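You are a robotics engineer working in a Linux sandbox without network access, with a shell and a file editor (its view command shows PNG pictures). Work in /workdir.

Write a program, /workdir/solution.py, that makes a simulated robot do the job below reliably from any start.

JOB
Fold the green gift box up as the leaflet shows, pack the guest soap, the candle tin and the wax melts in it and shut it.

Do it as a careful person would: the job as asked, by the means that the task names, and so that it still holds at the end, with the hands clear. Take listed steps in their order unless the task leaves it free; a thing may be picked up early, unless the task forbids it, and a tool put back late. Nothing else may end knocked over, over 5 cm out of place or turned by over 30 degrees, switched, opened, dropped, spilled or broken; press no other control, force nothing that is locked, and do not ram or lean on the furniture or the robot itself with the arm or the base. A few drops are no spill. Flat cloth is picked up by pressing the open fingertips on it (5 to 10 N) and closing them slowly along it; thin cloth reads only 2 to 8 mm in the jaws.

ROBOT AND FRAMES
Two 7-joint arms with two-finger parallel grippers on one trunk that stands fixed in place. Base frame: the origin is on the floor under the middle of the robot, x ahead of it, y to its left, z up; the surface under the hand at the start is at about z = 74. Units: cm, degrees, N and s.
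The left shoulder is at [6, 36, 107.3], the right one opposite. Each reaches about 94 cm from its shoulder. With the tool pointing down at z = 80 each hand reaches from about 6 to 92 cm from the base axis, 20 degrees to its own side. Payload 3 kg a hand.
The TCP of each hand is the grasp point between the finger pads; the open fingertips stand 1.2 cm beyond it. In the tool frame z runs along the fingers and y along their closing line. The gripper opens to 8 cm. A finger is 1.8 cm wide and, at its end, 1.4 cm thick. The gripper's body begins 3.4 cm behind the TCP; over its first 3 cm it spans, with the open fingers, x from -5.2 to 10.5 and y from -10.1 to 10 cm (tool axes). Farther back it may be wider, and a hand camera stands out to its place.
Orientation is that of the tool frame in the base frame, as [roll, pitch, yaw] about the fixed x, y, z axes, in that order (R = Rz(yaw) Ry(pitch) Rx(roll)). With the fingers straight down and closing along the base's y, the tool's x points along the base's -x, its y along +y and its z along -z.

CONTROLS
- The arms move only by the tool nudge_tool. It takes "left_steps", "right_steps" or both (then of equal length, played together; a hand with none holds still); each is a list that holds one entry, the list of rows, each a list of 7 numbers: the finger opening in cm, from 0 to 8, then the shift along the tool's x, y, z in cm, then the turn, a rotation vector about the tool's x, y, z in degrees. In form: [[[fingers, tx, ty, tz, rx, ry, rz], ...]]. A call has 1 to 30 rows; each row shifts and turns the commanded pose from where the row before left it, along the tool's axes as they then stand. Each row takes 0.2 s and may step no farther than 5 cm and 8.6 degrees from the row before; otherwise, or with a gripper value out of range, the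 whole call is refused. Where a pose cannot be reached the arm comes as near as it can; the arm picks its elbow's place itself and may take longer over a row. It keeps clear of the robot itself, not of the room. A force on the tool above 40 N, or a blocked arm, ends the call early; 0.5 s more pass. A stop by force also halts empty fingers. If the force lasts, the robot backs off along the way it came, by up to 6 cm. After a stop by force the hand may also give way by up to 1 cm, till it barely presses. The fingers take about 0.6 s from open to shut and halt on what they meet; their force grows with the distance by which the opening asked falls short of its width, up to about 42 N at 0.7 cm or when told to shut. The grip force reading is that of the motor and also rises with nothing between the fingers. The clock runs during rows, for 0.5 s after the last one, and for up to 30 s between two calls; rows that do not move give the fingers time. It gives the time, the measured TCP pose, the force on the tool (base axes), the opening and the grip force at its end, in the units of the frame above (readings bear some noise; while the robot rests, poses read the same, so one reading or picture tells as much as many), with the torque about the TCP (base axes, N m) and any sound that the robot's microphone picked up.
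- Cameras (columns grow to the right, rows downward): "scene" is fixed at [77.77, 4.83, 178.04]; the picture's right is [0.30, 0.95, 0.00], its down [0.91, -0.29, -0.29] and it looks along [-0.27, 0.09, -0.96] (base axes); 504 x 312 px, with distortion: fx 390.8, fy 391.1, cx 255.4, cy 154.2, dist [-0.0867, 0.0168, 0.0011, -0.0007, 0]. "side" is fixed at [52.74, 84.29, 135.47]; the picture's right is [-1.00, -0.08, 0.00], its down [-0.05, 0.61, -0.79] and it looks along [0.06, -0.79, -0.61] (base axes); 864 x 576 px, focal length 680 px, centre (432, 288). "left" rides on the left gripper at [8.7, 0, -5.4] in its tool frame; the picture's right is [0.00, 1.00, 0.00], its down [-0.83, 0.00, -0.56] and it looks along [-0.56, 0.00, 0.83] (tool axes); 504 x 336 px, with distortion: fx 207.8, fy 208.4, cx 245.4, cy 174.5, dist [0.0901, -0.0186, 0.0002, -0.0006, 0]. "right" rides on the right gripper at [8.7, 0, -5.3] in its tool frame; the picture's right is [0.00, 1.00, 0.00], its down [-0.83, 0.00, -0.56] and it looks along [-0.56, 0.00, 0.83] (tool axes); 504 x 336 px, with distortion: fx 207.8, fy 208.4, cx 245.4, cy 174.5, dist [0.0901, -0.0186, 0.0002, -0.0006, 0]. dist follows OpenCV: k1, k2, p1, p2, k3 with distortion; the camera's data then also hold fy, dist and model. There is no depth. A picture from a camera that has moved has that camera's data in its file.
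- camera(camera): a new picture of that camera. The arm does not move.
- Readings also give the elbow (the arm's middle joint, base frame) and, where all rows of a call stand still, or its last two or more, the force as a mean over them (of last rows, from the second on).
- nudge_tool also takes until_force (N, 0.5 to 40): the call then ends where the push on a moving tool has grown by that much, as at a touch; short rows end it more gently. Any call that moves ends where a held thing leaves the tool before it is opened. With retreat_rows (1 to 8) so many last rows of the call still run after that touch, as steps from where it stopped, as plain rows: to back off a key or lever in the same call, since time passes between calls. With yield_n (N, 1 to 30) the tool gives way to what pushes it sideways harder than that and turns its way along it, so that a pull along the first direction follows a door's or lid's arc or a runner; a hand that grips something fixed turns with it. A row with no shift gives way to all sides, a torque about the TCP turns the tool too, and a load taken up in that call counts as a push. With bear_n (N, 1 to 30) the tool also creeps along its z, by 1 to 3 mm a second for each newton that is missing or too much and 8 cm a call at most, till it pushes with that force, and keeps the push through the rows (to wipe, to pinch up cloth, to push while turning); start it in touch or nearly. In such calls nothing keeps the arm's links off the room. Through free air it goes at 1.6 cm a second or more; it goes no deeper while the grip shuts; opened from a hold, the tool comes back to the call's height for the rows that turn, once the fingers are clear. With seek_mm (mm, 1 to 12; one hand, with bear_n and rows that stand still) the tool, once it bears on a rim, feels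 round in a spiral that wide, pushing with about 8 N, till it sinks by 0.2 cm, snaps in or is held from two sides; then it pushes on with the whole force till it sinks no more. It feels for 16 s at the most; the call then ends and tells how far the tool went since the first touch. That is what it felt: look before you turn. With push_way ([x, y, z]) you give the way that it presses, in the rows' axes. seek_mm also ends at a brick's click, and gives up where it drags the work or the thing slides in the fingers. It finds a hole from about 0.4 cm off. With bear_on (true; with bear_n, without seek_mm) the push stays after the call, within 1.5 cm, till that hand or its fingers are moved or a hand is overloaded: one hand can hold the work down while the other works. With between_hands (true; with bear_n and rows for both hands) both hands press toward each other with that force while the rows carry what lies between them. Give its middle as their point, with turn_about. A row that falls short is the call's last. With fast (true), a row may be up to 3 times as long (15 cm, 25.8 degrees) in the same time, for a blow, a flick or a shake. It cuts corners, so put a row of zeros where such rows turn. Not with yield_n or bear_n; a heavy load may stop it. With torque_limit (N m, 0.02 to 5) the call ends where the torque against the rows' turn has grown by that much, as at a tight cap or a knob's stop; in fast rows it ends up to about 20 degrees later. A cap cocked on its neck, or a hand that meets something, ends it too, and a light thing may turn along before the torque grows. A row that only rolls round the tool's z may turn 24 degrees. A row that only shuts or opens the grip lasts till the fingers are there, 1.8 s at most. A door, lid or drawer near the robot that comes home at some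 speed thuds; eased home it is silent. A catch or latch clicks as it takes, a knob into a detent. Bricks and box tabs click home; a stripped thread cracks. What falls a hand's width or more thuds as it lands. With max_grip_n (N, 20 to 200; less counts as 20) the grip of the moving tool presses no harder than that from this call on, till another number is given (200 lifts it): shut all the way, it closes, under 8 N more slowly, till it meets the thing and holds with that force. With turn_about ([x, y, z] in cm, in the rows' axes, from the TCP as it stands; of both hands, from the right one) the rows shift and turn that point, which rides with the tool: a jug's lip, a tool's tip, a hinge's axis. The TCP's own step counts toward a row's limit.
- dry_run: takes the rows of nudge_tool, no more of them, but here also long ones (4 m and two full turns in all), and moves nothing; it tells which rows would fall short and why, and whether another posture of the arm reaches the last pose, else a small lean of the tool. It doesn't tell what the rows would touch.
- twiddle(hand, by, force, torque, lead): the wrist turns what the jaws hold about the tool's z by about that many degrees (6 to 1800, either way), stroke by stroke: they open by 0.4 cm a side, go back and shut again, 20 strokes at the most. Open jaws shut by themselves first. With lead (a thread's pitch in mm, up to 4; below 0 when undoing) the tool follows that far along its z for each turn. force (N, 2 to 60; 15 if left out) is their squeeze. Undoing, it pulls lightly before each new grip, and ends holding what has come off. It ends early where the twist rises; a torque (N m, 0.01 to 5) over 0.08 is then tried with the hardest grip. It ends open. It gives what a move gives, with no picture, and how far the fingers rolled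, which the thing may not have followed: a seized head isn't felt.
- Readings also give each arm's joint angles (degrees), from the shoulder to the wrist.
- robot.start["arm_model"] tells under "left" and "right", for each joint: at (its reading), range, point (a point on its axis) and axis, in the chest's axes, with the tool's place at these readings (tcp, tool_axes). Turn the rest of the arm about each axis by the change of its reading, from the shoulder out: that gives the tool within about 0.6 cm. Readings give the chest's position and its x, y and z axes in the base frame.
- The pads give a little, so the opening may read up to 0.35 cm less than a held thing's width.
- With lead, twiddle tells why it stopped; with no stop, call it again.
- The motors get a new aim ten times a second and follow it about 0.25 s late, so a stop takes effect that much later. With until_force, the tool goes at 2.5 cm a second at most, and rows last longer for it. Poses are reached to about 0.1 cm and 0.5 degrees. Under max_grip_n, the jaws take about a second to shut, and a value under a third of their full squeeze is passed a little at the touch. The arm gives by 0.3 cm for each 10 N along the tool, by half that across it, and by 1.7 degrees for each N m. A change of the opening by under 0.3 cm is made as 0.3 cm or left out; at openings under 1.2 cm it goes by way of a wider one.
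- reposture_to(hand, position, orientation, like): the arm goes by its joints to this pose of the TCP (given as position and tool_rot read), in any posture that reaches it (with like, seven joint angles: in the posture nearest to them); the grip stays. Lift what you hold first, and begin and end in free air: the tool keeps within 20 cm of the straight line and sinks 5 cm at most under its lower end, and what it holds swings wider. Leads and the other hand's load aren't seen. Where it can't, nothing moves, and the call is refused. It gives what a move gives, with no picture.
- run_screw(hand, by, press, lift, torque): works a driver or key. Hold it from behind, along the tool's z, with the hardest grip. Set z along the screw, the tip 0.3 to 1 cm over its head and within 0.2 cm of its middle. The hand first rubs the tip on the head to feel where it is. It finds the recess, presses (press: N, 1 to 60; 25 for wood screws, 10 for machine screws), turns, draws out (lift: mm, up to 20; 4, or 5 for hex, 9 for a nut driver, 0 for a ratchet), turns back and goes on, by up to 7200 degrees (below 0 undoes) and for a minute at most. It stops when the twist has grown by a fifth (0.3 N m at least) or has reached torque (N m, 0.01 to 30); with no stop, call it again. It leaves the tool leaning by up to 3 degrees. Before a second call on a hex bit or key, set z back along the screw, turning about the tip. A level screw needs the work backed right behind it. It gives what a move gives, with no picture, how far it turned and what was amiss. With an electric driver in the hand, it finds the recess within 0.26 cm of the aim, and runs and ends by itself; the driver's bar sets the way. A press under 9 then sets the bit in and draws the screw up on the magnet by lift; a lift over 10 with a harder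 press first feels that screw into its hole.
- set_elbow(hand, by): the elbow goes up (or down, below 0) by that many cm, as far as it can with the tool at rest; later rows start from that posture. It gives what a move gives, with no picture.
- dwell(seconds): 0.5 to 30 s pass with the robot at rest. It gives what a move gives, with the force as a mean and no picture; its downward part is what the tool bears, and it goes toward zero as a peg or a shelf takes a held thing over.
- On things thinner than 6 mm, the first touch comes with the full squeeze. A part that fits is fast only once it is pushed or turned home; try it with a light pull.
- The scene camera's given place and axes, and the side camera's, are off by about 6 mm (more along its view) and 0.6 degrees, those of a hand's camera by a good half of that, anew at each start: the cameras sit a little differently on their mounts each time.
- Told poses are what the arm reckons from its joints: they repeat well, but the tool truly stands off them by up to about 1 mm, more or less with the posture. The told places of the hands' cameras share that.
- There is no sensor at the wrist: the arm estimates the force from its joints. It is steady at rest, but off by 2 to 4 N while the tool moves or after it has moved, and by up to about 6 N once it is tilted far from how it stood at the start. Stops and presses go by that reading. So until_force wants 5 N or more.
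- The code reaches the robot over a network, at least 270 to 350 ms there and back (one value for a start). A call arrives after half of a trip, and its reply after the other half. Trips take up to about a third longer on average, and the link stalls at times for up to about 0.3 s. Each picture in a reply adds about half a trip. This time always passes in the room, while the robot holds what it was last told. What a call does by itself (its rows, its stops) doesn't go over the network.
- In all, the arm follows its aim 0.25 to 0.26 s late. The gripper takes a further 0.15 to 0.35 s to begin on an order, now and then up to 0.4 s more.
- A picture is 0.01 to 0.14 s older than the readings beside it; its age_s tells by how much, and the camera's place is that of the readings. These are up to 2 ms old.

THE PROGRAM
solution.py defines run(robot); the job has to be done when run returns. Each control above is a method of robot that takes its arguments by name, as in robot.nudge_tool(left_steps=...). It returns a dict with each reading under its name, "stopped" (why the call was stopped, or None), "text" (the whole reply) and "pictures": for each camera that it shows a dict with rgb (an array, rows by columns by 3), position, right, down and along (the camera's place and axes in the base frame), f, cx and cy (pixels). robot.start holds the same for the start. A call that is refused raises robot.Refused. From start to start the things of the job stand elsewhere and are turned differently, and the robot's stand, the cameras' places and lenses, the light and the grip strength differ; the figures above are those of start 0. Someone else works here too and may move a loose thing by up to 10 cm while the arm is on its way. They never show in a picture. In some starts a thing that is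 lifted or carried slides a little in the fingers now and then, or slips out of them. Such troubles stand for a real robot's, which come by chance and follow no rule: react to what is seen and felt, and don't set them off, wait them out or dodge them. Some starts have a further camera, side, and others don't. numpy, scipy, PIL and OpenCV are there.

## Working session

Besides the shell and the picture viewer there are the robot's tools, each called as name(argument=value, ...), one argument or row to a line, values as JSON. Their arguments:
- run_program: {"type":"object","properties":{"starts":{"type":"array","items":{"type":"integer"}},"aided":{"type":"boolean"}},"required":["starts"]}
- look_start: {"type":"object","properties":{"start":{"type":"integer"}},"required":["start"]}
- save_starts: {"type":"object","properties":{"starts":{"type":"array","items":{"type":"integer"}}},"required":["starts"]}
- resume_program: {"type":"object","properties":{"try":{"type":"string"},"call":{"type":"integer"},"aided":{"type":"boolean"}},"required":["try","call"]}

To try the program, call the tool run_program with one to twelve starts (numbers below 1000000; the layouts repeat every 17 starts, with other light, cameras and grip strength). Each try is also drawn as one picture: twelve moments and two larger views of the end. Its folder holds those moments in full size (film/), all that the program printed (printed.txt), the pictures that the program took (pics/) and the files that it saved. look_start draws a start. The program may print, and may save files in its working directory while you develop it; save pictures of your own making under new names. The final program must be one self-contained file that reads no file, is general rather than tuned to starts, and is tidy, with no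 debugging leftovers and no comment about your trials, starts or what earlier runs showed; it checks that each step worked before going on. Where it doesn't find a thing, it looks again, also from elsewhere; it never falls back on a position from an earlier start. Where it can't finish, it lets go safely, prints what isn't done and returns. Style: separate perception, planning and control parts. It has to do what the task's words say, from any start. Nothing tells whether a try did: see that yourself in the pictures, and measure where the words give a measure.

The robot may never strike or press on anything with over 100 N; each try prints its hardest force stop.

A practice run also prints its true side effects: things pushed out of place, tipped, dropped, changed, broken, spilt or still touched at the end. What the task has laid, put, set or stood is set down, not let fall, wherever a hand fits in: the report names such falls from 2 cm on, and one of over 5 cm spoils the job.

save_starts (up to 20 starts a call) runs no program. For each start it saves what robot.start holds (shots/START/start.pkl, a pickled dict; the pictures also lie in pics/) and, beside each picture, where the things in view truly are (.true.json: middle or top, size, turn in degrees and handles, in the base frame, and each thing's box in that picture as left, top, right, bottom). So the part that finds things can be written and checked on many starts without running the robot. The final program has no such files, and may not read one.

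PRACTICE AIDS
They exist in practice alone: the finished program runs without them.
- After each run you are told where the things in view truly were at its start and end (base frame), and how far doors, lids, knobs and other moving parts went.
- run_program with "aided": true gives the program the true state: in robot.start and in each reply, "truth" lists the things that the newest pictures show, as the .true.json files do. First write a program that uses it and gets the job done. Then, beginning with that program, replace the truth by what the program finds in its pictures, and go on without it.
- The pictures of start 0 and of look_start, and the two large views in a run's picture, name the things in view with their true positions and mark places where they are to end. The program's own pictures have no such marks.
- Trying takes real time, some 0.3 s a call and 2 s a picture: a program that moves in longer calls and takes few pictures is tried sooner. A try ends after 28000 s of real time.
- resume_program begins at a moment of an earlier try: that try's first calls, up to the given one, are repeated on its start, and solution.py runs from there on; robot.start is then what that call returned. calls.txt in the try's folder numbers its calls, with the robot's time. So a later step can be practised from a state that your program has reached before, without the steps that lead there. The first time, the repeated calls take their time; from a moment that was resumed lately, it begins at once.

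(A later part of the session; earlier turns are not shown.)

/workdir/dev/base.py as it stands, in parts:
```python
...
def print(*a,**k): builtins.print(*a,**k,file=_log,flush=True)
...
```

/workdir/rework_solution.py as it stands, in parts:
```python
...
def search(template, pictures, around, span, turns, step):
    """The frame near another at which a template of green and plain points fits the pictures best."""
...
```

```bash
cd /workdir && md5sum solution.py && cp -r src src_bak6 && cp solution.py rework_solution.py && ls runs/137_start420 runs/137_start420/film && ls runs/137_start420/pics | tail -12 && for d in runs/137_start*; do echo "$d: $(cat $d/printed.txt | tr '\n' '|')"; done
```

```text
6bd0e28be03a85766a122fcc7f254f12  solution.py
runs/137_start420:
calls.txt
film
film.png
pics
printed.txt
solution.py

runs/137_start420/film:
00_0s.png
01_42s.png
02_79s.png
03_104s.png
04_153s.png
05_216s.png
06_305s.png
07_425s.png
08_589s.png
09_697s.png
10_818s.png
11_949s.png
438_right.json
438_right.png
440_right.json
440_right.png
454_left.json
454_left.png
455_right.json
455_right.png
487_left.json
487_left.png
488_right.json
488_right.png
runs/137_start412: The box is folded, packed and shut.|
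runs/137_start413: The box is folded, packed and shut.|
runs/137_start414: Setback: the fingers came down on something|The box is folded, packed and shut.|
runs/137_start415: Setback: stopped in row 14 (right hand): the held thing left the tool; the commanded pose is now the measured one|The box is folded, packed and shut.|
runs/137_start416: The box is folded, packed and shut.|
runs/137_start417: Setback: stopped in row 4 (right hand): the held thing left the tool; the commanded pose is now the measured one|The box is folded, packed and shut.|
runs/137_start418: Setback: stopped in row 4 (right hand): the held thing left the tool; the commanded pose is now the measured one|Setback: stopped in row 4 (right hand): the held thing left the tool; the commanded pose is now the measured one|The box is folded, packed and shut.|
runs/137_start419: The box is folded, packed and shut.|
runs/137_start420: The box is folded, packed and shut.|
runs/137_start421: Setback: stopped in row 9 (right hand): the held thing left the tool; the commanded pose is now the measured one|The box is folded, packed and shut.|
runs/137_start422: The box is folded, packed and shut.|
runs/137_start423: The box is folded, packed and shut.|
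```

View /workdir/runs/137_start420/film.png

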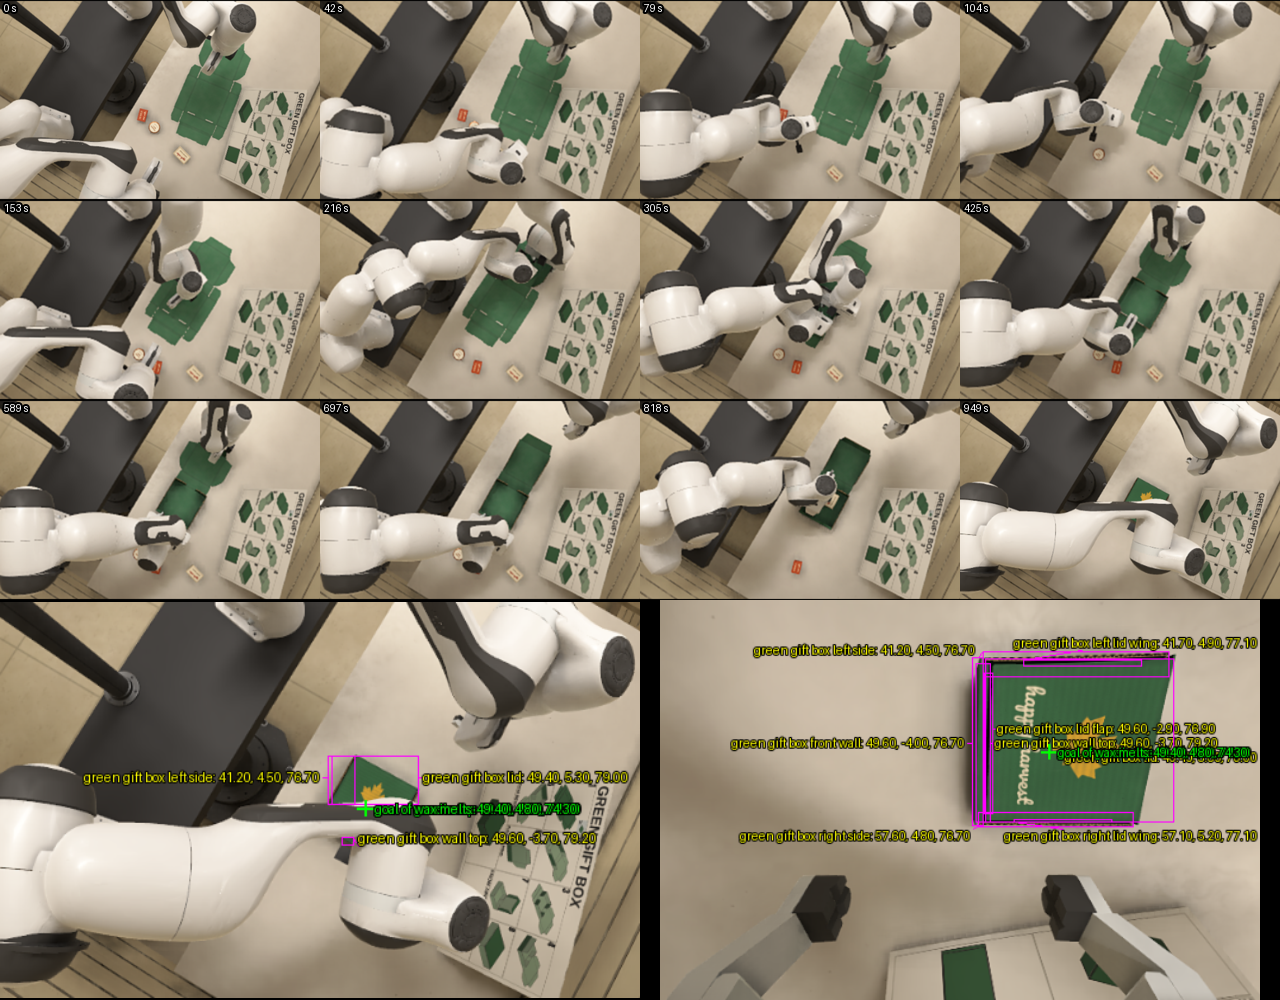

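View /workdir/runs/137_start421/film.png

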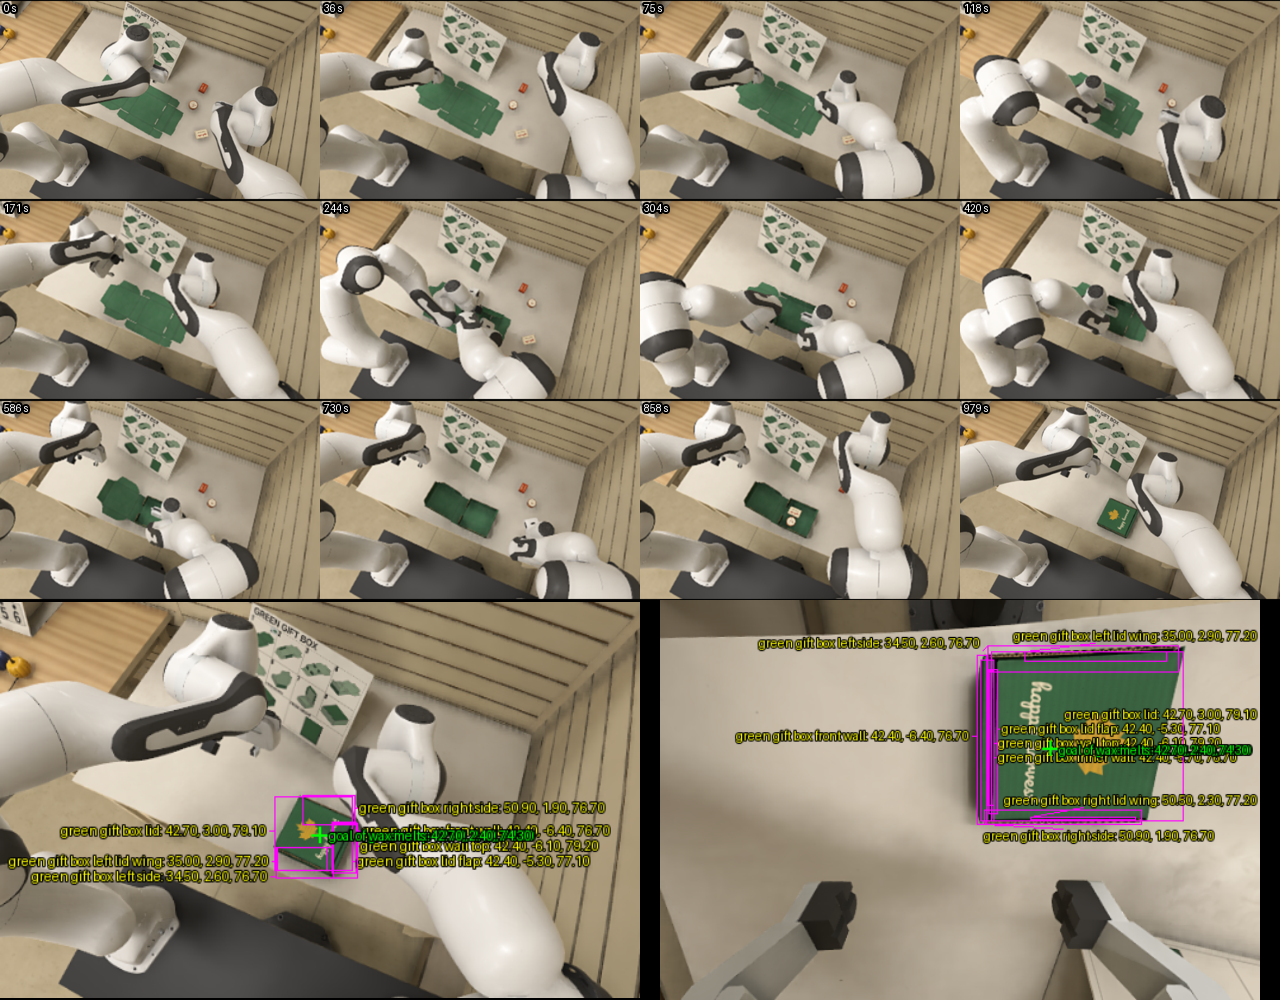

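```bash
cd /workdir && python3 - <<'P'
import glob,re
from PIL import Image, ImageDraw
tiles=[]
for d in sorted(glob.glob('runs/137_start*')):
    rights=sorted(glob.glob(d+'/pics/*_right.png'),key=lambda p:int(re.search(r'/(\d+)_right',p).group(1)))
    im=Image.open(rights[-2]).convert('RGB'); ImageDraw.Draw(im).text((4,4),d[-3:]+' '+rights[-2].split('/')[-1],fill=(255,0,0))
    tiles.append(im)
W,H=tiles[0].size
S=Image.new('RGB',(3*W,4*H))
for i,t in enumerate(tiles): S.paste(t,((i%3)*W,(i//3)*H))
S.save('v/packed137.png'); print(S.size)
P
```

```text
(1512, 1344)
```

View /workdir/v/packed137.png

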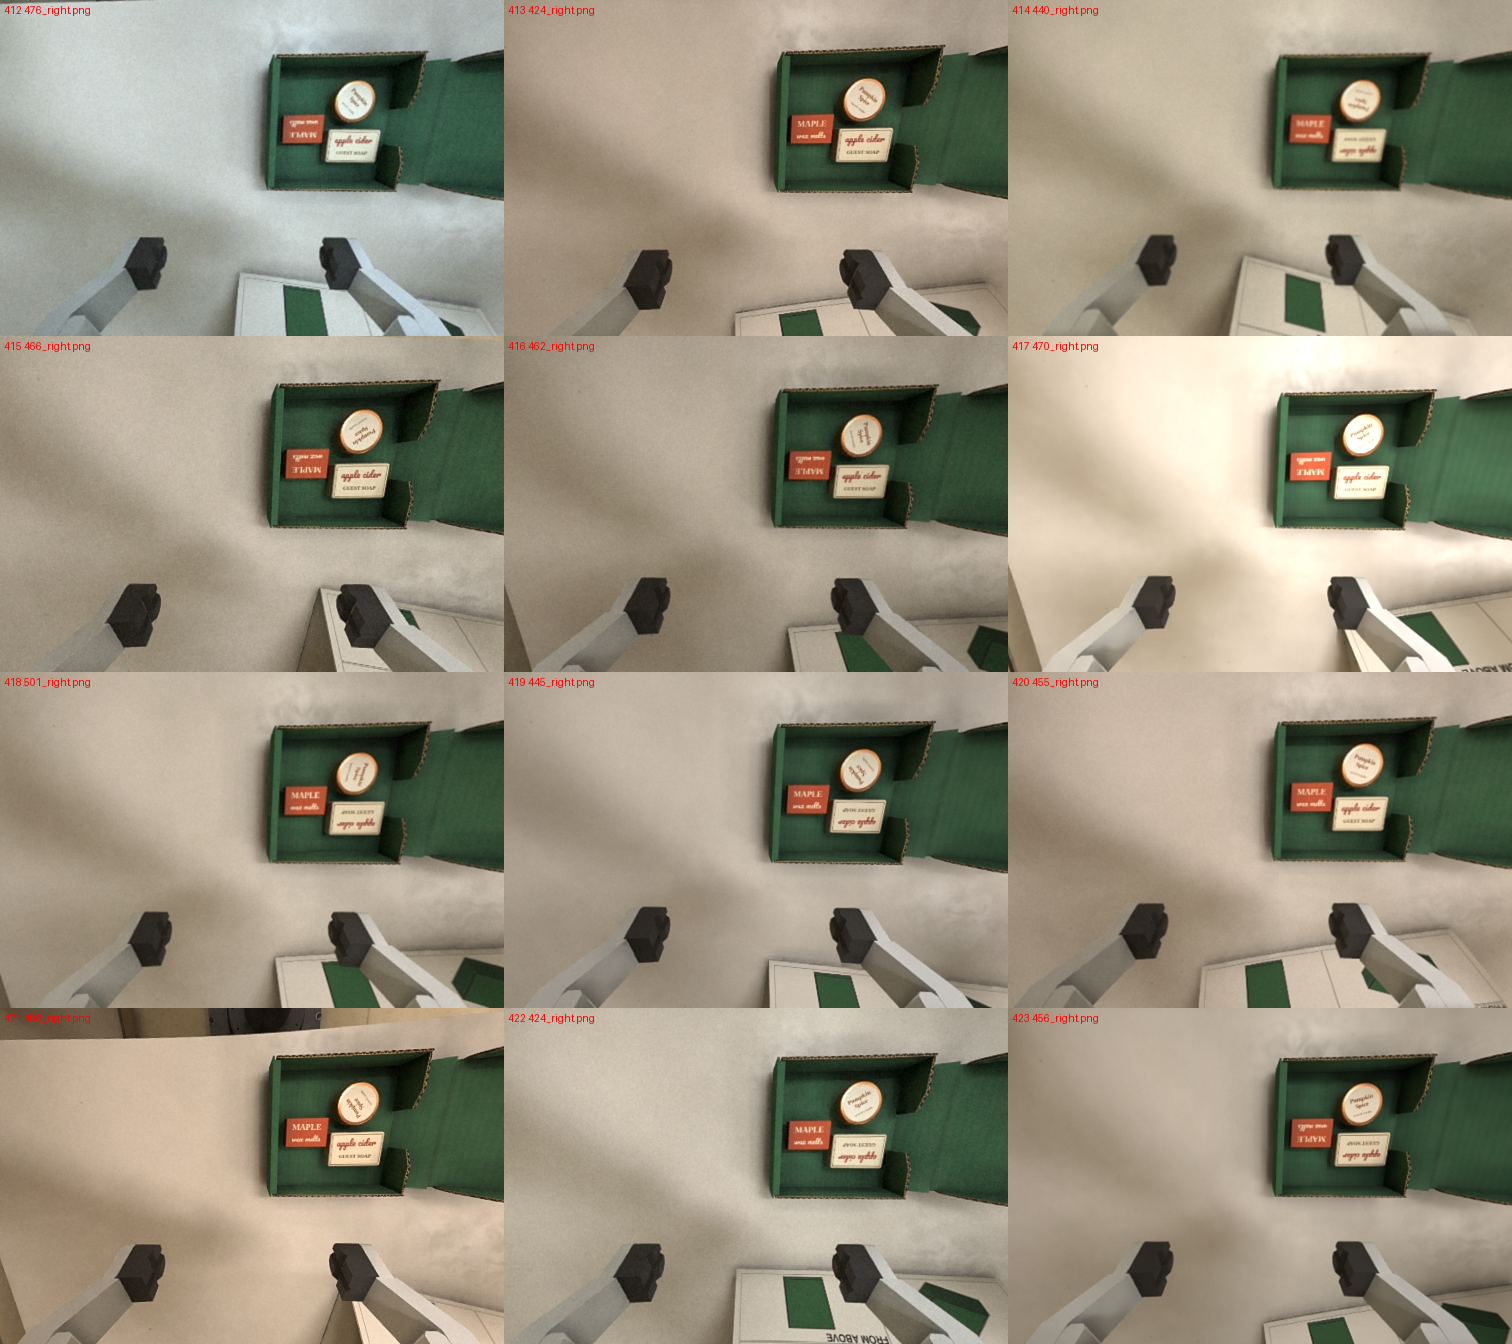

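run_program(
  starts=[424,425,426,427,428,429,430,431,432,433,434,435],
)

```text
start 424: the program ran to its end; ended at 1046 s after 474 calls; force stops 0; side effects: none; picture: runs/138_start424/film.png
truly, at the start (base frame, cm): green gift box middle [64.9, 9.3, 74.1], turned -25.0 degrees; guest soap middle [62.9, -27.1, 75.1], turned -127.0 degrees; green gift box inside top [65.0, 9.5, 74.3], turned -25.0 degrees; candle tin middle [89.0, -27.6, 75.1], turned -88.0 degrees; wax melts middle [61.6, -40.0, 75.0], turned 161.0 degrees; green gift box left back ear middle [59.9, 23.9, 74.1], turned to 0.0 degrees (shut 90.0, open 0.0); green gift box left side middle [55.2, 13.8, 74.1], turned to 0.0 degrees (shut 90.0, open 0.0); green gift box back wall middle [69.6, 19.4, 74.1], turned to -0.0 degrees (shut 90.0, open 0.0); green gift box left lid wing middle [65.4, 33.5, 74.1], turned to 0.0 degrees (shut 90.0, open 0.0); green gift box left front ear middle [50.5, 3.5, 74.1], turned to -0.0 degrees (shut 90.0, open 0.0); green gift box lid middle [74.1, 29.1, 74.1], turned to 0.0 degrees (shut 90.0, open 0.0); green gift box front wall middle [60.2, -0.9, 74.1], turned to -0.0 degrees (shut 90.0, open 0.0); green gift box right back ear middle [79.2, 14.9, 74.1], turned to 0.0 degrees (shut 90.0, open 0.0); green gift box right side middle [74.6, 4.8, 74.1], turned to 0.0 degrees (shut 90.0, open 0.0); green gift box wall top middle [59.0, -3.4, 74.1], turned to -0.0 degrees (shut 90.0, open 0.0); green gift box right lid wing middle [82.9, 25.4, 74.1], turned to 0.0 degrees (shut 90.0, open 0.0)
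truly, at the end (base frame, cm): green gift box middle [62.1, 1.9, 74.1], turned -3.0 degrees; guest soap middle [64.6, 5.0, 75.4], turned -92.0 degrees; green gift box inside top [62.2, 2.1, 74.3], turned -3.0 degrees; candle tin middle [58.9, 4.6, 75.4], turned 0.0 degrees; wax melts middle [62.1, -1.9, 75.3], turned 87.0 degrees; green gift box wall top middle [61.8, -6.4, 79.2], turned to 89.0 degrees (shut 90.0, open 0.0); green gift box right front ear middle [67.0, -6.7, 76.7], turned to 89.6 degrees (shut 90.0, open 0.0); green gift box lid flap middle [61.8, -5.6, 76.9], turned to 86.6 degrees (shut 90.0, open 0.0); green gift box front wall middle [61.7, -6.8, 76.7], turned to 89.4 degrees (shut 90.0, open 0.0); green gift box inner wall middle [61.8, -6.0, 76.7], turned to 90.2 degrees (shut 90.0, open 0.0); green gift box lid middle [62.2, 2.6, 79.1], turned to 93.1 degrees (shut 90.0, open 0.0); green gift box left front ear middle [56.5, -6.2, 76.7], turned to 89.6 degrees (shut 90.0, open 0.0); green gift box right lid wing middle [69.8, 2.0, 77.1], turned to 90.5 degrees (shut 90.0, open 0.0); green gift box right side middle [70.3, 1.5, 76.7], turned to 89.3 degrees (shut 90.0, open 0.0); green gift box left lid wing middle [54.5, 2.7, 77.1], turned to 89.7 degrees (shut 90.0, open 0.0); green gift box left side middle [54.0, 2.3, 76.7], turned to 89.3 degrees (shut 90.0, open 0.0)
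truly, parts that move: green gift box left back ear turns from 90 (shut) to 0 (open) degrees: 0 at the start, -10 to 172 on the way, 89.4 at the end; green gift box left side turns from 90 (shut) to 0 (open) degrees: 0 at the start, 0 to 141.7 on the way, 89.3 at the end; green gift box back wall turns from 90 (shut) to 0 (open) degrees: -0 at the start, -0.7 to 90.5 on the way, 87.5 at the end; green gift box left lid wing turns from 90 (shut) to 0 (open) degrees: 0 at the start, 0 to 163 on the way, 89.7 at the end; green gift box left front ear turns from 90 (shut) to 0 (open) degrees: -0 at the start, -9.8 to 167.5 on the way, 89.6 at the end; green gift box lid turns from 90 (shut) to 0 (open) degrees: 0 at the start, -1.4 to 93.1 on the way, 93.1 at the end; green gift box front wall turns from 90 (shut) to 0 (open) degrees: -0 at the start, -0.1 to 90.7 on the way, 89.4 at the end; green gift box right back ear turns from 90 (shut) to 0 (open) degrees: 0 at the start, -16.4 to 170.1 on the way, 89.5 at the end
The box is folded, packed and shut.

start 425: the program ran to its end; ended at 965 s after 447 calls; force stops 0; side effects: none; picture: runs/138_start425/film.png
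truly, at the start (base frame, cm): green gift box middle [54.9, 8.1, 74.1], turned 4.0 degrees; guest soap middle [69.3, -9.3, 75.1], turned -18.0 degrees; green gift box inside top [54.9, 8.3, 74.3], turned 4.0 degrees; candle tin middle [51.2, -20.0, 75.1], turned -138.0 degrees; wax melts middle [61.3, -27.9, 75.0], turned -2.0 degrees; gift box leaflet middle [83.7, 25.0, 87.3], turned -107.0 degrees; green gift box right back ear middle [64.7, 20.0, 74.1], turned to 0.0 degrees (shut 90.0, open 0.0); green gift box right lid wing middle [62.9, 30.9, 74.1], turned to 0.0 degrees (shut 90.0, open 0.0); green gift box back wall middle [54.1, 19.2, 74.1], turned to -0.0 degrees (shut 90.0, open 0.0); green gift box lid middle [53.3, 29.9, 74.1], turned to 0.0 degrees (shut 90.0, open 0.0); green gift box right side middle [65.5, 8.9, 74.1], turned to -0.0 degrees (shut 90.0, open 0.0); green gift box left back ear middle [43.5, 18.4, 74.1], turned to 0.0 degrees (shut 90.0, open 0.0); green gift box left lid wing middle [43.7, 29.5, 74.1], turned to 0.0 degrees (shut 90.0, open 0.0); green gift box lid flap middle [52.6, 40.0, 74.1], turned to 0.0 degrees (shut 90.0, open 0.0); green gift box left side middle [44.2, 7.3, 74.1], turned to -0.0 degrees (shut 90.0, open 0.0); green gift box right front ear middle [66.3, -2.4, 74.1], turned to -0.0 degrees (shut 90.0, open 0.0)
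truly, at the end (base frame, cm): green gift box middle [48.1, 3.9, 74.1], turned 1.0 degrees; guest soap middle [50.3, 7.1, 75.4], turned -89.0 degrees; green gift box inside top [48.1, 4.1, 74.3], turned 1.0 degrees; candle tin middle [44.2, 6.4, 75.4], turned 134.0 degrees; wax melts middle [48.3, 0.3, 75.3], turned -88.0 degrees; green gift box wall top middle [48.3, -4.5, 79.2], turned to 89.3 degrees (shut 90.0, open 0.0); green gift box right front ear middle [53.5, -4.3, 76.7], turned to 89.6 degrees (shut 90.0, open 0.0); green gift box lid flap middle [48.3, -3.6, 76.9], turned to 86.6 degrees (shut 90.0, open 0.0); green gift box front wall middle [48.3, -4.8, 76.7], turned to 89.4 degrees (shut 90.0, open 0.0); green gift box inner wall middle [48.3, -4.1, 76.7], turned to 89.9 degrees (shut 90.0, open 0.0); green gift box lid middle [48.0, 4.6, 79.1], turned to 93.1 degrees (shut 90.0, open 0.0); green gift box left front ear middle [43.0, -4.6, 76.7], turned to 89.6 degrees (shut 90.0, open 0.0); green gift box right lid wing middle [55.8, 4.5, 77.1], turned to 89.2 degrees (shut 90.0, open 0.0); green gift box right side middle [56.2, 4.1, 76.7], turned to 89.3 degrees (shut 90.0, open 0.0); green gift box left lid wing middle [40.3, 4.1, 77.1], turned to 89.0 degrees (shut 90.0, open 0.0); green gift box left side middle [39.9, 3.7, 76.7], turned to 89.3 degrees (shut 90.0, open 0.0)
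truly, parts that move: green gift box right back ear turns from 90 (shut) to 0 (open) degrees: 0 at the start, -18.6 to 167.6 on the way, 89.4 at the end; green gift box right lid wing turns from 90 (shut) to 0 (open) degrees: 0 at the start, 0 to 162.7 on the way, 89.2 at the end; green gift box back wall turns from 90 (shut) to 0 (open) degrees: -0 at the start, -0.7 to 90.5 on the way, 87.5 at the end; green gift box lid turns from 90 (shut) to 0 (open) degrees: 0 at the start, -0.3 to 93.1 on the way, 93.1 at the end; green gift box right side turns from 90 (shut) to 0 (open) degrees: -0 at the start, -0 to 145.7 on the way, 89.3 at the end; green gift box left back ear turns from 90 (shut) to 0 (open) degrees: 0 at the start, -9.5 to 166.7 on the way, 89.5 at the end; green gift box left lid wing turns from 90 (shut) to 0 (open) degrees: 0 at the start, 0 to 162.8 on the way, 89 at the end; green gift box lid flap turns from 90 (shut) to 0 (open) degrees: 0 at the start, -7.6 to 118.2 on the way, 86.6 at the end
Setback: the guest soap is not squarely in the jaws
The box is folded, packed and shut.

start 426: the program ran to its end; ended at 866 s after 396 calls; force stops 0; side effects: none; picture: runs/138_start426/film.png
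truly, at the start (base frame, cm): green gift box middle [57.3, 4.2, 74.1], turned -13.0 degrees; guest soap middle [42.4, -15.7, 75.1], turned 46.0 degrees; green gift box inside top [57.3, 4.3, 74.3], turned -13.0 degrees; candle tin middle [71.3, -14.5, 75.1], turned -150.0 degrees; wax melts middle [74.8, -27.8, 75.0], turned -30.0 degrees; green gift box right back ear middle [70.2, 12.5, 74.1], turned to 0.0 degrees (shut 90.0, open 0.0); gift box leaflet middle [89.1, 11.3, 87.3], turned -85.0 degrees; green gift box back wall middle [59.9, 15.0, 74.1], turned to -0.0 degrees (shut 90.0, open 0.0); green gift box right side middle [67.7, 1.7, 74.1], turned to 0.0 degrees (shut 90.0, open 0.0); green gift box right lid wing middle [71.8, 23.5, 74.1], turned to 0.0 degrees (shut 90.0, open 0.0); green gift box lid middle [62.3, 25.4, 74.1], turned to 0.0 degrees (shut 90.0, open 0.0); green gift box inner wall middle [53.4, -12.2, 74.1], turned to 0.0 degrees (shut 90.0, open 0.0); green gift box left back ear middle [49.5, 17.4, 74.1], turned to 0.0 degrees (shut 90.0, open 0.0); green gift box right front ear middle [65.1, -9.2, 74.1], turned to -0.0 degrees (shut 90.0, open 0.0); green gift box left side middle [46.9, 6.6, 74.1], turned to 0.0 degrees (shut 90.0, open 0.0); green gift box wall top middle [54.1, -9.5, 74.1], turned to -0.0 degrees (shut 90.0, open 0.0)
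truly, at the end (base frame, cm): green gift box middle [52.5, 5.2, 74.1], turned 2.0 degrees; guest soap middle [54.9, 8.4, 75.4], turned 91.0 degrees; green gift box inside top [52.5, 5.4, 74.3], turned 2.0 degrees; candle tin middle [48.7, 7.7, 75.4], turned 152.0 degrees; wax melts middle [52.8, 1.5, 75.3], turned -88.0 degrees; green gift box wall top middle [52.8, -3.2, 79.2], turned to 89.2 degrees (shut 90.0, open 0.0); green gift box right front ear middle [58.0, -3.0, 76.7], turned to 89.6 degrees (shut 90.0, open 0.0); green gift box lid flap middle [52.8, -2.3, 76.9], turned to 86.5 degrees (shut 90.0, open 0.0); green gift box front wall middle [52.8, -3.5, 76.7], turned to 89.4 degrees (shut 90.0, open 0.0); green gift box inner wall middle [52.8, -2.8, 76.7], turned to 90.0 degrees (shut 90.0, open 0.0); green gift box lid middle [52.5, 5.9, 79.0], turned to 93.2 degrees (shut 90.0, open 0.0); green gift box left front ear middle [47.5, -3.3, 76.7], turned to 89.6 degrees (shut 90.0, open 0.0); green gift box right lid wing middle [60.3, 5.8, 77.1], turned to 89.1 degrees (shut 90.0, open 0.0); green gift box right side middle [60.7, 5.4, 76.7], turned to 89.4 degrees (shut 90.0, open 0.0); green gift box left lid wing middle [44.8, 5.4, 77.1], turned to 88.6 degrees (shut 90.0, open 0.0); green gift box left side middle [44.4, 5.0, 76.7], turned to 89.4 degrees (shut 90.0, open 0.0)
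truly, parts that move: green gift box right back ear turns from 90 (shut) to 0 (open) degrees: 0 at the start, -16 to 167.4 on the way, 89.5 at the end; green gift box back wall turns from 90 (shut) to 0 (open) degrees: -0 at the start, -0.1 to 90.5 on the way, 87.5 at the end; green gift box right side turns from 90 (shut) to 0 (open) degrees: 0 at the start, 0 to 144.6 on the way, 89.4 at the end; green gift box right lid wing turns from 90 (shut) to 0 (open) degrees: 0 at the start, 0 to 162.9 on the way, 89.1 at the end; green gift box lid turns from 90 (shut) to 0 (open) degrees: 0 at the start, -1.4 to 93.2 on the way, 93.2 at the end; green gift box inner wall turns from 90 (shut) to 0 (open) degrees: 0 at the start, 0 to 109.1 on the way, 90 at the end; green gift box left back ear turns from 90 (shut) to 0 (open) degrees: 0 at the start, -7.1 to 167.1 on the way, 89.4 at the end; green gift box right front ear turns from 90 (shut) to 0 (open) degrees: -0 at the start, -15.9 to 168 on the way, 89.6 at the end
The box is folded, packed and shut.

start 427: the program ran to its end; ended at 986 s after 432 calls; force stops 0; side effects: none; picture: runs/138_start427/film.png
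truly, at the start (base frame, cm): green gift box middle [59.5, 12.6, 74.1], turned 3.0 degrees; guest soap middle [42.4, -18.4, 75.1], turned 120.0 degrees; green gift box inside top [59.4, 12.7, 74.3], turned 3.0 degrees; candle tin middle [62.8, -14.6, 75.1], turned -151.0 degrees; wax melts middle [51.4, -16.1, 75.0], turned -30.0 degrees; green gift box left side middle [48.8, 12.0, 74.1], turned to -0.0 degrees (shut 90.0, open 0.0); green gift box left back ear middle [48.3, 23.2, 74.1], turned to 0.0 degrees (shut 90.0, open 0.0); green gift box back wall middle [58.9, 23.7, 74.1], turned to -0.0 degrees (shut 90.0, open 0.0); green gift box left front ear middle [49.4, 0.8, 74.1], turned to -0.0 degrees (shut 90.0, open 0.0); green gift box front wall middle [60.0, 1.4, 74.1], turned to -0.0 degrees (shut 90.0, open 0.0); green gift box wall top middle [60.1, -1.4, 74.1], turned to -0.0 degrees (shut 90.0, open 0.0); green gift box right side middle [70.1, 13.1, 74.1], turned to -0.0 degrees (shut 90.0, open 0.0); green gift box inner wall middle [60.3, -4.2, 74.1], turned to 0.0 degrees (shut 90.0, open 0.0); green gift box right back ear middle [69.5, 24.2, 74.1], turned to 0.0 degrees (shut 90.0, open 0.0); green gift box right front ear middle [70.6, 1.9, 74.1], turned to -0.0 degrees (shut 90.0, open 0.0); green gift box left lid wing middle [48.7, 34.2, 74.1], turned to 0.0 degrees (shut 90.0, open 0.0)
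truly, at the end (base frame, cm): green gift box middle [49.9, 4.9, 74.1], turned 0.0 degrees; guest soap middle [52.4, 8.1, 75.4], turned 90.0 degrees; green gift box inside top [49.9, 5.0, 74.3], turned 0.0 degrees; candle tin middle [46.6, 7.5, 75.4], turned -62.0 degrees; wax melts middle [50.1, 1.3, 75.3], turned -90.0 degrees; green gift box wall top middle [49.9, -3.5, 79.2], turned to 89.6 degrees (shut 90.0, open 0.0); green gift box right front ear middle [55.1, -3.5, 76.7], turned to 89.6 degrees (shut 90.0, open 0.0); green gift box lid flap middle [49.9, -2.7, 77.0], turned to 86.9 degrees (shut 90.0, open 0.0); green gift box front wall middle [49.9, -3.8, 76.7], turned to 89.4 degrees (shut 90.0, open 0.0); green gift box inner wall middle [49.9, -3.1, 76.7], turned to 89.6 degrees (shut 90.0, open 0.0); green gift box lid middle [49.9, 5.6, 79.1], turned to 92.8 degrees (shut 90.0, open 0.0); green gift box left front ear middle [44.6, -3.5, 76.7], turned to 89.6 degrees (shut 90.0, open 0.0); green gift box right lid wing middle [57.6, 5.3, 77.2], turned to 90.6 degrees (shut 90.0, open 0.0); green gift box right side middle [58.1, 4.9, 76.7], turned to 89.3 degrees (shut 90.0, open 0.0); green gift box left lid wing middle [42.2, 5.3, 77.2], turned to 89.2 degrees (shut 90.0, open 0.0); green gift box left side middle [41.7, 4.9, 76.7], turned to 89.3 degrees (shut 90.0, open 0.0)
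truly, parts that move: green gift box left side turns from 90 (shut) to 0 (open) degrees: -0 at the start, -0 to 140.2 on the way, 89.3 at the end; green gift box left back ear turns from 90 (shut) to 0 (open) degrees: 0 at the start, -7.1 to 170.6 on the way, 89.5 at the end; green gift box back wall turns from 90 (shut) to 0 (open) degrees: -0 at the start, -0 to 90.5 on the way, 87.5 at the end; green gift box left front ear turns from 90 (shut) to 0 (open) degrees: -0 at the start, -7 to 167.2 on the way, 89.6 at the end; green gift box front wall turns from 90 (shut) to 0 (open) degrees: -0 at the start, -0.1 to 90.7 on the way, 89.4 at the end; green gift box wall top turns from 90 (shut) to 0 (open) degrees: -0 at the start, -0 to 95.8 on the way, 89.6 at the end; green gift box right side turns from 90 (shut) to 0 (open) degrees: -0 at the start, -0 to 145.6 on the way, 89.3 at the end; green gift box inner wall turns from 90 (shut) to 0 (open) degrees: 0 at the start, 0 to 106.8 on the way, 89.6 at the end
The box is folded, packed and shut.

start 428: the program ran to its end; ended at 881 s after 391 calls; force stops 0; side effects: none; picture: runs/138_start428/film.png
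truly, at the start (base frame, cm): green gift box middle [65.1, 7.7, 74.1], turned -12.0 degrees; guest soap middle [53.3, -17.6, 75.1], turned -57.0 degrees; green gift box inside top [65.1, 7.8, 74.3], turned -12.0 degrees; candle tin middle [53.4, -33.8, 75.1], turned 172.0 degrees; wax melts middle [63.9, -21.4, 75.0], turned -1.0 degrees; green gift box back wall middle [67.5, 18.6, 74.1], turned to -0.0 degrees (shut 90.0, open 0.0); green gift box left back ear middle [57.1, 20.8, 74.1], turned to 0.0 degrees (shut 90.0, open 0.0); green gift box left side middle [54.7, 9.9, 74.1], turned to -0.0 degrees (shut 90.0, open 0.0); green gift box right back ear middle [77.9, 16.3, 74.1], turned to 0.0 degrees (shut 90.0, open 0.0); green gift box lid middle [69.8, 29.0, 74.1], turned to 0.0 degrees (shut 90.0, open 0.0); green gift box right side middle [75.5, 5.4, 74.1], turned to -0.0 degrees (shut 90.0, open 0.0); green gift box left lid wing middle [60.4, 31.4, 74.1], turned to 0.0 degrees (shut 90.0, open 0.0); green gift box front wall middle [62.7, -3.3, 74.1], turned to -0.0 degrees (shut 90.0, open 0.0); green gift box right lid wing middle [79.2, 27.3, 74.1], turned to 0.0 degrees (shut 90.0, open 0.0); green gift box left front ear middle [52.3, -1.1, 74.1], turned to -0.0 degrees (shut 90.0, open 0.0); green gift box wall top middle [62.1, -6.0, 74.1], turned to -0.0 degrees (shut 90.0, open 0.0)
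truly, at the end (base frame, cm): green gift box middle [58.9, 6.3, 74.1], turned 3.0 degrees; guest soap middle [61.1, 9.6, 75.4], turned -87.0 degrees; green gift box inside top [58.9, 6.5, 74.3], turned 3.0 degrees; candle tin middle [54.7, 9.0, 75.4], turned 84.0 degrees; wax melts middle [59.2, 2.5, 75.3], turned -88.0 degrees; green gift box wall top middle [59.3, -2.0, 79.2], turned to 90.0 degrees (shut 90.0, open 0.0); green gift box right front ear middle [64.5, -1.8, 76.7], turned to 89.6 degrees (shut 90.0, open 0.0); green gift box front wall middle [59.3, -2.4, 76.7], turned to 89.4 degrees (shut 90.0, open 0.0); green gift box lid flap middle [59.3, -1.2, 76.8], turned to 86.4 degrees (shut 90.0, open 0.0); green gift box inner wall middle [59.3, -1.6, 76.7], turned to 89.2 degrees (shut 90.0, open 0.0); green gift box lid middle [58.9, 7.0, 79.0], turned to 93.3 degrees (shut 90.0, open 0.0); green gift box left front ear middle [54.1, -2.3, 76.7], turned to 89.6 degrees (shut 90.0, open 0.0); green gift box right lid wing middle [66.6, 7.1, 77.1], turned to 90.5 degrees (shut 90.0, open 0.0); green gift box right side middle [67.1, 6.7, 76.7], turned to 89.4 degrees (shut 90.0, open 0.0); green gift box left lid wing middle [51.2, 6.4, 77.1], turned to 91.2 degrees (shut 90.0, open 0.0); green gift box left side middle [50.7, 5.9, 76.7], turned to 89.4 degrees (shut 90.0, open 0.0)
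truly, parts that move: green gift box back wall turns from 90 (shut) to 0 (open) degrees: -0 at the start, -0.1 to 90.5 on the way, 87.5 at the end; green gift box left back ear turns from 90 (shut) to 0 (open) degrees: 0 at the start, -11.5 to 169.9 on the way, 89.4 at the end; green gift box left side turns from 90 (shut) to 0 (open) degrees: -0 at the start, -0 to 142.5 on the way, 89.4 at the end; green gift box right back ear turns from 90 (shut) to 0 (open) degrees: 0 at the start, -16.5 to 167.2 on the way, 89.5 at the end; green gift box lid turns from 90 (shut) to 0 (open) degrees: 0 at the start, -1.3 to 93.3 on the way, 93.3 at the end; green gift box right side turns from 90 (shut) to 0 (open) degrees: -0 at the start, -0 to 144.8 on the way, 89.4 at the end; green gift box left lid wing turns from 90 (shut) to 0 (open) degrees: 0 at the start, 0 to 165.8 on the way, 91.2 at the end; green gift box front wall turns from 90 (shut) to 0 (open) degrees: -0 at the start, -0.1 to 90.7 on the way, 89.4 at the end
The box is folded, packed and shut.

start 429: the program ran to its end; ended at 946 s after 434 calls; force stops 0; side effects: none; picture: runs/138_start429/film.png
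truly, at the start (base frame, cm): green gift box middle [54.5, 0.8, 74.1], turned 12.0 degrees; guest soap middle [65.5, -22.6, 75.1], turned 70.0 degrees; green gift box inside top [54.5, 0.9, 74.3], turned 12.0 degrees; candle tin middle [38.8, -33.0, 75.1], turned -41.0 degrees; wax melts middle [53.4, -25.1, 75.0], turned -3.0 degrees; gift box leaflet middle [84.9, 8.6, 87.3], turned -102.0 degrees; green gift box right side middle [64.9, 3.1, 74.1], turned to 0.0 degrees (shut 90.0, open 0.0); green gift box right back ear middle [62.5, 13.9, 74.1], turned to 0.0 degrees (shut 90.0, open 0.0); green gift box right front ear middle [67.4, -7.9, 74.1], turned to -0.0 degrees (shut 90.0, open 0.0); green gift box back wall middle [52.1, 11.7, 74.1], turned to -0.0 degrees (shut 90.0, open 0.0); green gift box front wall middle [56.9, -10.2, 74.1], turned to -0.0 degrees (shut 90.0, open 0.0); green gift box wall top middle [57.6, -12.9, 74.1], turned to -0.0 degrees (shut 90.0, open 0.0); green gift box inner wall middle [58.2, -15.7, 74.1], turned to 0.0 degrees (shut 90.0, open 0.0); green gift box right lid wing middle [59.2, 24.5, 74.1], turned to 0.0 degrees (shut 90.0, open 0.0); green gift box left front ear middle [46.6, -12.5, 74.1], turned to -0.0 degrees (shut 90.0, open 0.0); green gift box left side middle [44.1, -1.5, 74.1], turned to 0.0 degrees (shut 90.0, open 0.0)
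truly, at the end (base frame, cm): green gift box middle [46.5, 3.6, 74.1], turned -4.0 degrees; guest soap middle [49.1, 6.8, 75.4], turned 86.0 degrees; green gift box inside top [46.5, 3.8, 74.3], turned -4.0 degrees; wax melts middle [46.5, -0.2, 75.3], turned -94.0 degrees; green gift box wall top middle [46.0, -4.7, 79.2], turned to 89.0 degrees (shut 90.0, open 0.0); green gift box right front ear middle [51.2, -5.0, 76.7], turned to 89.6 degrees (shut 90.0, open 0.0); green gift box lid flap middle [46.0, -3.9, 76.9], turned to 86.7 degrees (shut 90.0, open 0.0); green gift box front wall middle [45.9, -5.0, 76.7], turned to 89.4 degrees (shut 90.0, open 0.0); green gift box inner wall middle [46.0, -4.3, 76.7], turned to 90.1 degrees (shut 90.0, open 0.0); green gift box lid middle [46.5, 4.3, 79.1], turned to 93.0 degrees (shut 90.0, open 0.0); green gift box left front ear middle [40.7, -4.4, 76.7], turned to 89.6 degrees (shut 90.0, open 0.0); green gift box right lid wing middle [54.2, 3.5, 77.1], turned to 89.2 degrees (shut 90.0, open 0.0); green gift box right side middle [54.6, 3.1, 76.7], turned to 89.3 degrees (shut 90.0, open 0.0); green gift box left lid wing middle [38.8, 4.5, 77.1], turned to 89.7 degrees (shut 90.0, open 0.0); green gift box left side middle [38.3, 4.2, 76.7], turned to 89.3 degrees (shut 90.0, open 0.0); green gift box right back ear middle [52.4, 11.6, 76.7], turned to 89.5 degrees (shut 90.0, open 0.0)
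truly, parts that move: green gift box right side turns from 90 (shut) to 0 (open) degrees: 0 at the start, 0 to 144.6 on the way, 89.3 at the end; green gift box right back ear turns from 90 (shut) to 0 (open) degrees: 0 at the start, -16.2 to 167.6 on the way, 89.5 at the end; green gift box right front ear turns from 90 (shut) to 0 (open) degrees: -0 at the start, -16 to 167.3 on the way, 89.6 at the end; green gift box back wall turns from 90 (shut) to 0 (open) degrees: -0 at the start, -0.1 to 90.5 on the way, 87.5 at the end; green gift box front wall turns from 90 (shut) to 0 (open) degrees: -0 at the start, -0.1 to 90.7 on the way, 89.4 at the end; green gift box wall top turns from 90 (shut) to 0 (open) degrees: -0 at the start, -0 to 97.1 on the way, 89 at the end; green gift box inner wall turns from 90 (shut) to 0 (open) degrees: 0 at the start, 0 to 106.4 on the way, 90.1 at the end; green gift box right lid wing turns from 90 (shut) to 0 (open) degrees: 0 at the start, 0 to 161.9 on the way, 89.2 at the end
The box is folded, packed and shut.

start 430: the program ran to its end; ended at 944 s after 429 calls; force stops 0; side effects: none; picture: runs/138_start430/film.png
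truly, at the start (base frame, cm): green gift box middle [51.4, 7.3, 74.1], turned -8.0 degrees; guest soap middle [45.3, -17.0, 75.1], turned 158.0 degrees; green gift box inside top [51.4, 7.4, 74.3], turned -8.0 degrees; candle tin middle [72.0, -13.7, 75.1], turned -35.0 degrees; wax melts middle [63.1, -20.7, 75.0], turned 165.0 degrees; green gift box back wall middle [53.0, 18.3, 74.1], turned to -0.0 degrees (shut 90.0, open 0.0); green gift box right side middle [61.9, 5.7, 74.1], turned to -0.0 degrees (shut 90.0, open 0.0); green gift box left side middle [40.8, 8.8, 74.1], turned to -0.0 degrees (shut 90.0, open 0.0); green gift box right back ear middle [63.5, 16.7, 74.1], turned to 0.0 degrees (shut 90.0, open 0.0); green gift box front wall middle [49.8, -3.8, 74.1], turned to -0.0 degrees (shut 90.0, open 0.0); green gift box left back ear middle [42.5, 19.8, 74.1], turned to 0.0 degrees (shut 90.0, open 0.0); green gift box wall top middle [49.3, -6.6, 74.1], turned to -0.0 degrees (shut 90.0, open 0.0); green gift box right front ear middle [60.3, -5.4, 74.1], turned to -0.0 degrees (shut 90.0, open 0.0); green gift box inner wall middle [48.9, -9.4, 74.1], turned to 0.0 degrees (shut 90.0, open 0.0); green gift box left front ear middle [39.2, -2.3, 74.1], turned to -0.0 degrees (shut 90.0, open 0.0); green gift box lid middle [54.6, 28.9, 74.1], turned to 0.0 degrees (shut 90.0, open 0.0)
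truly, at the end (base frame, cm): green gift box middle [53.8, 6.0, 74.1], turned 1.0 degrees; guest soap middle [56.0, 9.2, 75.4], turned 91.0 degrees; green gift box inside top [53.8, 6.1, 74.3], turned 1.0 degrees; candle tin middle [49.8, 8.4, 75.4], turned -125.0 degrees; wax melts middle [53.8, 2.2, 75.3], turned 91.0 degrees; green gift box wall top middle [53.9, -2.4, 79.2], turned to 89.6 degrees (shut 90.0, open 0.0); green gift box right front ear middle [59.1, -2.3, 76.7], turned to 89.6 degrees (shut 90.0, open 0.0); green gift box front wall middle [53.9, -2.7, 76.7], turned to 89.4 degrees (shut 90.0, open 0.0); green gift box lid flap middle [53.9, -1.5, 76.8], turned to 86.3 degrees (shut 90.0, open 0.0); green gift box inner wall middle [53.9, -2.0, 76.7], turned to 89.6 degrees (shut 90.0, open 0.0); green gift box lid middle [53.8, 6.7, 79.0], turned to 93.4 degrees (shut 90.0, open 0.0); green gift box left front ear middle [48.6, -2.4, 76.7], turned to 89.6 degrees (shut 90.0, open 0.0); green gift box right lid wing middle [61.5, 6.5, 77.1], turned to 88.7 degrees (shut 90.0, open 0.0); green gift box right side middle [62.0, 6.1, 76.7], turned to 89.4 degrees (shut 90.0, open 0.0); green gift box left lid wing middle [46.1, 6.3, 77.1], turned to 89.2 degrees (shut 90.0, open 0.0); green gift box left side middle [45.6, 5.9, 76.7], turned to 89.4 degrees (shut 90.0, open 0.0)
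truly, parts that move: green gift box back wall turns from 90 (shut) to 0 (open) degrees: -0 at the start, -0.9 to 90.5 on the way, 87.5 at the end; green gift box right side turns from 90 (shut) to 0 (open) degrees: -0 at the start, -0 to 144.6 on the way, 89.4 at the end; green gift box left side turns from 90 (shut) to 0 (open) degrees: -0 at the start, -0 to 140.7 on the way, 89.4 at the end; green gift box right back ear turns from 90 (shut) to 0 (open) degrees: 0 at the start, -16.2 to 167.4 on the way, 89.5 at the end; green gift box front wall turns from 90 (shut) to 0 (open) degrees: -0 at the start, -0 to 90.7 on the way, 89.4 at the end; green gift box left back ear turns from 90 (shut) to 0 (open) degrees: 0 at the start, -8 to 167.2 on the way, 89.4 at the end; green gift box wall top turns from 90 (shut) to 0 (open) degrees: -0 at the start, -0.8 to 97.1 on the way, 89.6 at the end; green gift box right front ear turns from 90 (shut) to 0 (open) degrees: -0 at the start, -16 to 171.3 on the way, 89.6 at the end
The box is folded, packed and shut.

start 431: the program ran to its end; ended at 910 s after 398 calls; force stops 0; side effects: none; picture: runs/138_start431/film.png
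truly, at the start (base frame, cm): green gift box middle [58.0, -5.0, 74.1], turned -2.0 degrees; guest soap middle [44.0, -22.3, 75.1], turned -26.0 degrees; green gift box inside top [58.0, -4.8, 74.3], turned -2.0 degrees; candle tin middle [64.4, -35.8, 75.1], turned -15.0 degrees; wax melts middle [46.7, -32.6, 75.0], turned 111.0 degrees; green gift box left side middle [47.4, -4.5, 74.1], turned to -0.0 degrees (shut 90.0, open 0.0); green gift box left back ear middle [47.8, 6.6, 74.1], turned to 0.0 degrees (shut 90.0, open 0.0); green gift box back wall middle [58.5, 6.2, 74.1], turned to -0.0 degrees (shut 90.0, open 0.0); green gift box inner wall middle [57.3, -21.8, 74.1], turned to 0.0 degrees (shut 90.0, open 0.0); green gift box left front ear middle [46.9, -15.8, 74.1], turned to -0.0 degrees (shut 90.0, open 0.0); green gift box left lid wing middle [49.3, 17.6, 74.1], turned to 0.0 degrees (shut 90.0, open 0.0); green gift box front wall middle [57.5, -16.2, 74.1], turned to -0.0 degrees (shut 90.0, open 0.0); green gift box wall top middle [57.4, -19.0, 74.1], turned to -0.0 degrees (shut 90.0, open 0.0); green gift box lid middle [58.9, 16.8, 74.1], turned to 0.0 degrees (shut 90.0, open 0.0); green gift box right side middle [68.7, -5.4, 74.1], turned to -0.0 degrees (shut 90.0, open 0.0); green gift box right back ear middle [69.1, 5.7, 74.1], turned to 0.0 degrees (shut 90.0, open 0.0)
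truly, at the end (base frame, cm): green gift box middle [52.8, 5.3, 74.1], turned 2.0 degrees; guest soap middle [55.2, 8.6, 75.4], turned -89.0 degrees; green gift box inside top [52.8, 5.4, 74.3], turned 2.0 degrees; candle tin middle [48.9, 7.9, 75.4], turned -103.0 degrees; wax melts middle [52.9, 1.5, 75.3], turned 92.0 degrees; green gift box wall top middle [53.0, -3.1, 79.2], turned to 89.8 degrees (shut 90.0, open 0.0); green gift box right front ear middle [58.3, -2.9, 76.7], turned to 89.6 degrees (shut 90.0, open 0.0); green gift box lid flap middle [53.0, -2.3, 76.9], turned to 86.5 degrees (shut 90.0, open 0.0); green gift box front wall middle [53.0, -3.4, 76.7], turned to 89.4 degrees (shut 90.0, open 0.0); green gift box inner wall middle [53.0, -2.7, 76.7], turned to 89.4 degrees (shut 90.0, open 0.0); green gift box lid middle [52.8, 6.0, 79.0], turned to 93.2 degrees (shut 90.0, open 0.0); green gift box left front ear middle [47.8, -3.2, 76.7], turned to 89.6 degrees (shut 90.0, open 0.0); green gift box right lid wing middle [60.5, 5.9, 77.1], turned to 90.4 degrees (shut 90.0, open 0.0); green gift box right side middle [61.0, 5.5, 76.7], turned to 89.4 degrees (shut 90.0, open 0.0); green gift box left lid wing middle [45.1, 5.5, 77.1], turned to 90.1 degrees (shut 90.0, open 0.0); green gift box left side middle [44.6, 5.0, 76.7], turned to 89.3 degrees (shut 90.0, open 0.0)
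truly, parts that move: green gift box left side turns from 90 (shut) to 0 (open) degrees: -0 at the start, -0 to 141.6 on the way, 89.3 at the end; green gift box left back ear turns from 90 (shut) to 0 (open) degrees: 0 at the start, -9.7 to 166.8 on the way, 89.5 at the end; green gift box back wall turns from 90 (shut) to 0 (open) degrees: -0 at the start, -0.1 to 90.5 on the way, 87.5 at the end; green gift box inner wall turns from 90 (shut) to 0 (open) degrees: 0 at the start, 0 to 106.7 on the way, 89.4 at the end; green gift box left front ear turns from 90 (shut) to 0 (open) degrees: -0 at the start, -9.6 to 167.9 on the way, 89.6 at the end; green gift box left lid wing turns from 90 (shut) to 0 (open) degrees: 0 at the start, 0 to 163.4 on the way, 90.1 at the end; green gift box front wall turns from 90 (shut) to 0 (open) degrees: -0 at the start, -0.1 to 90.8 on the way, 89.4 at the end; green gift box wall top turns from 90 (shut) to 0 (open) degrees: -0 at the start, -0 to 98 on the way, 89.8 at the end
The box is folded, packed and shut.

start 432: the program ran to its end; ended at 922 s after 418 calls; force stops 0; side effects: none; picture: runs/138_start432/film.png
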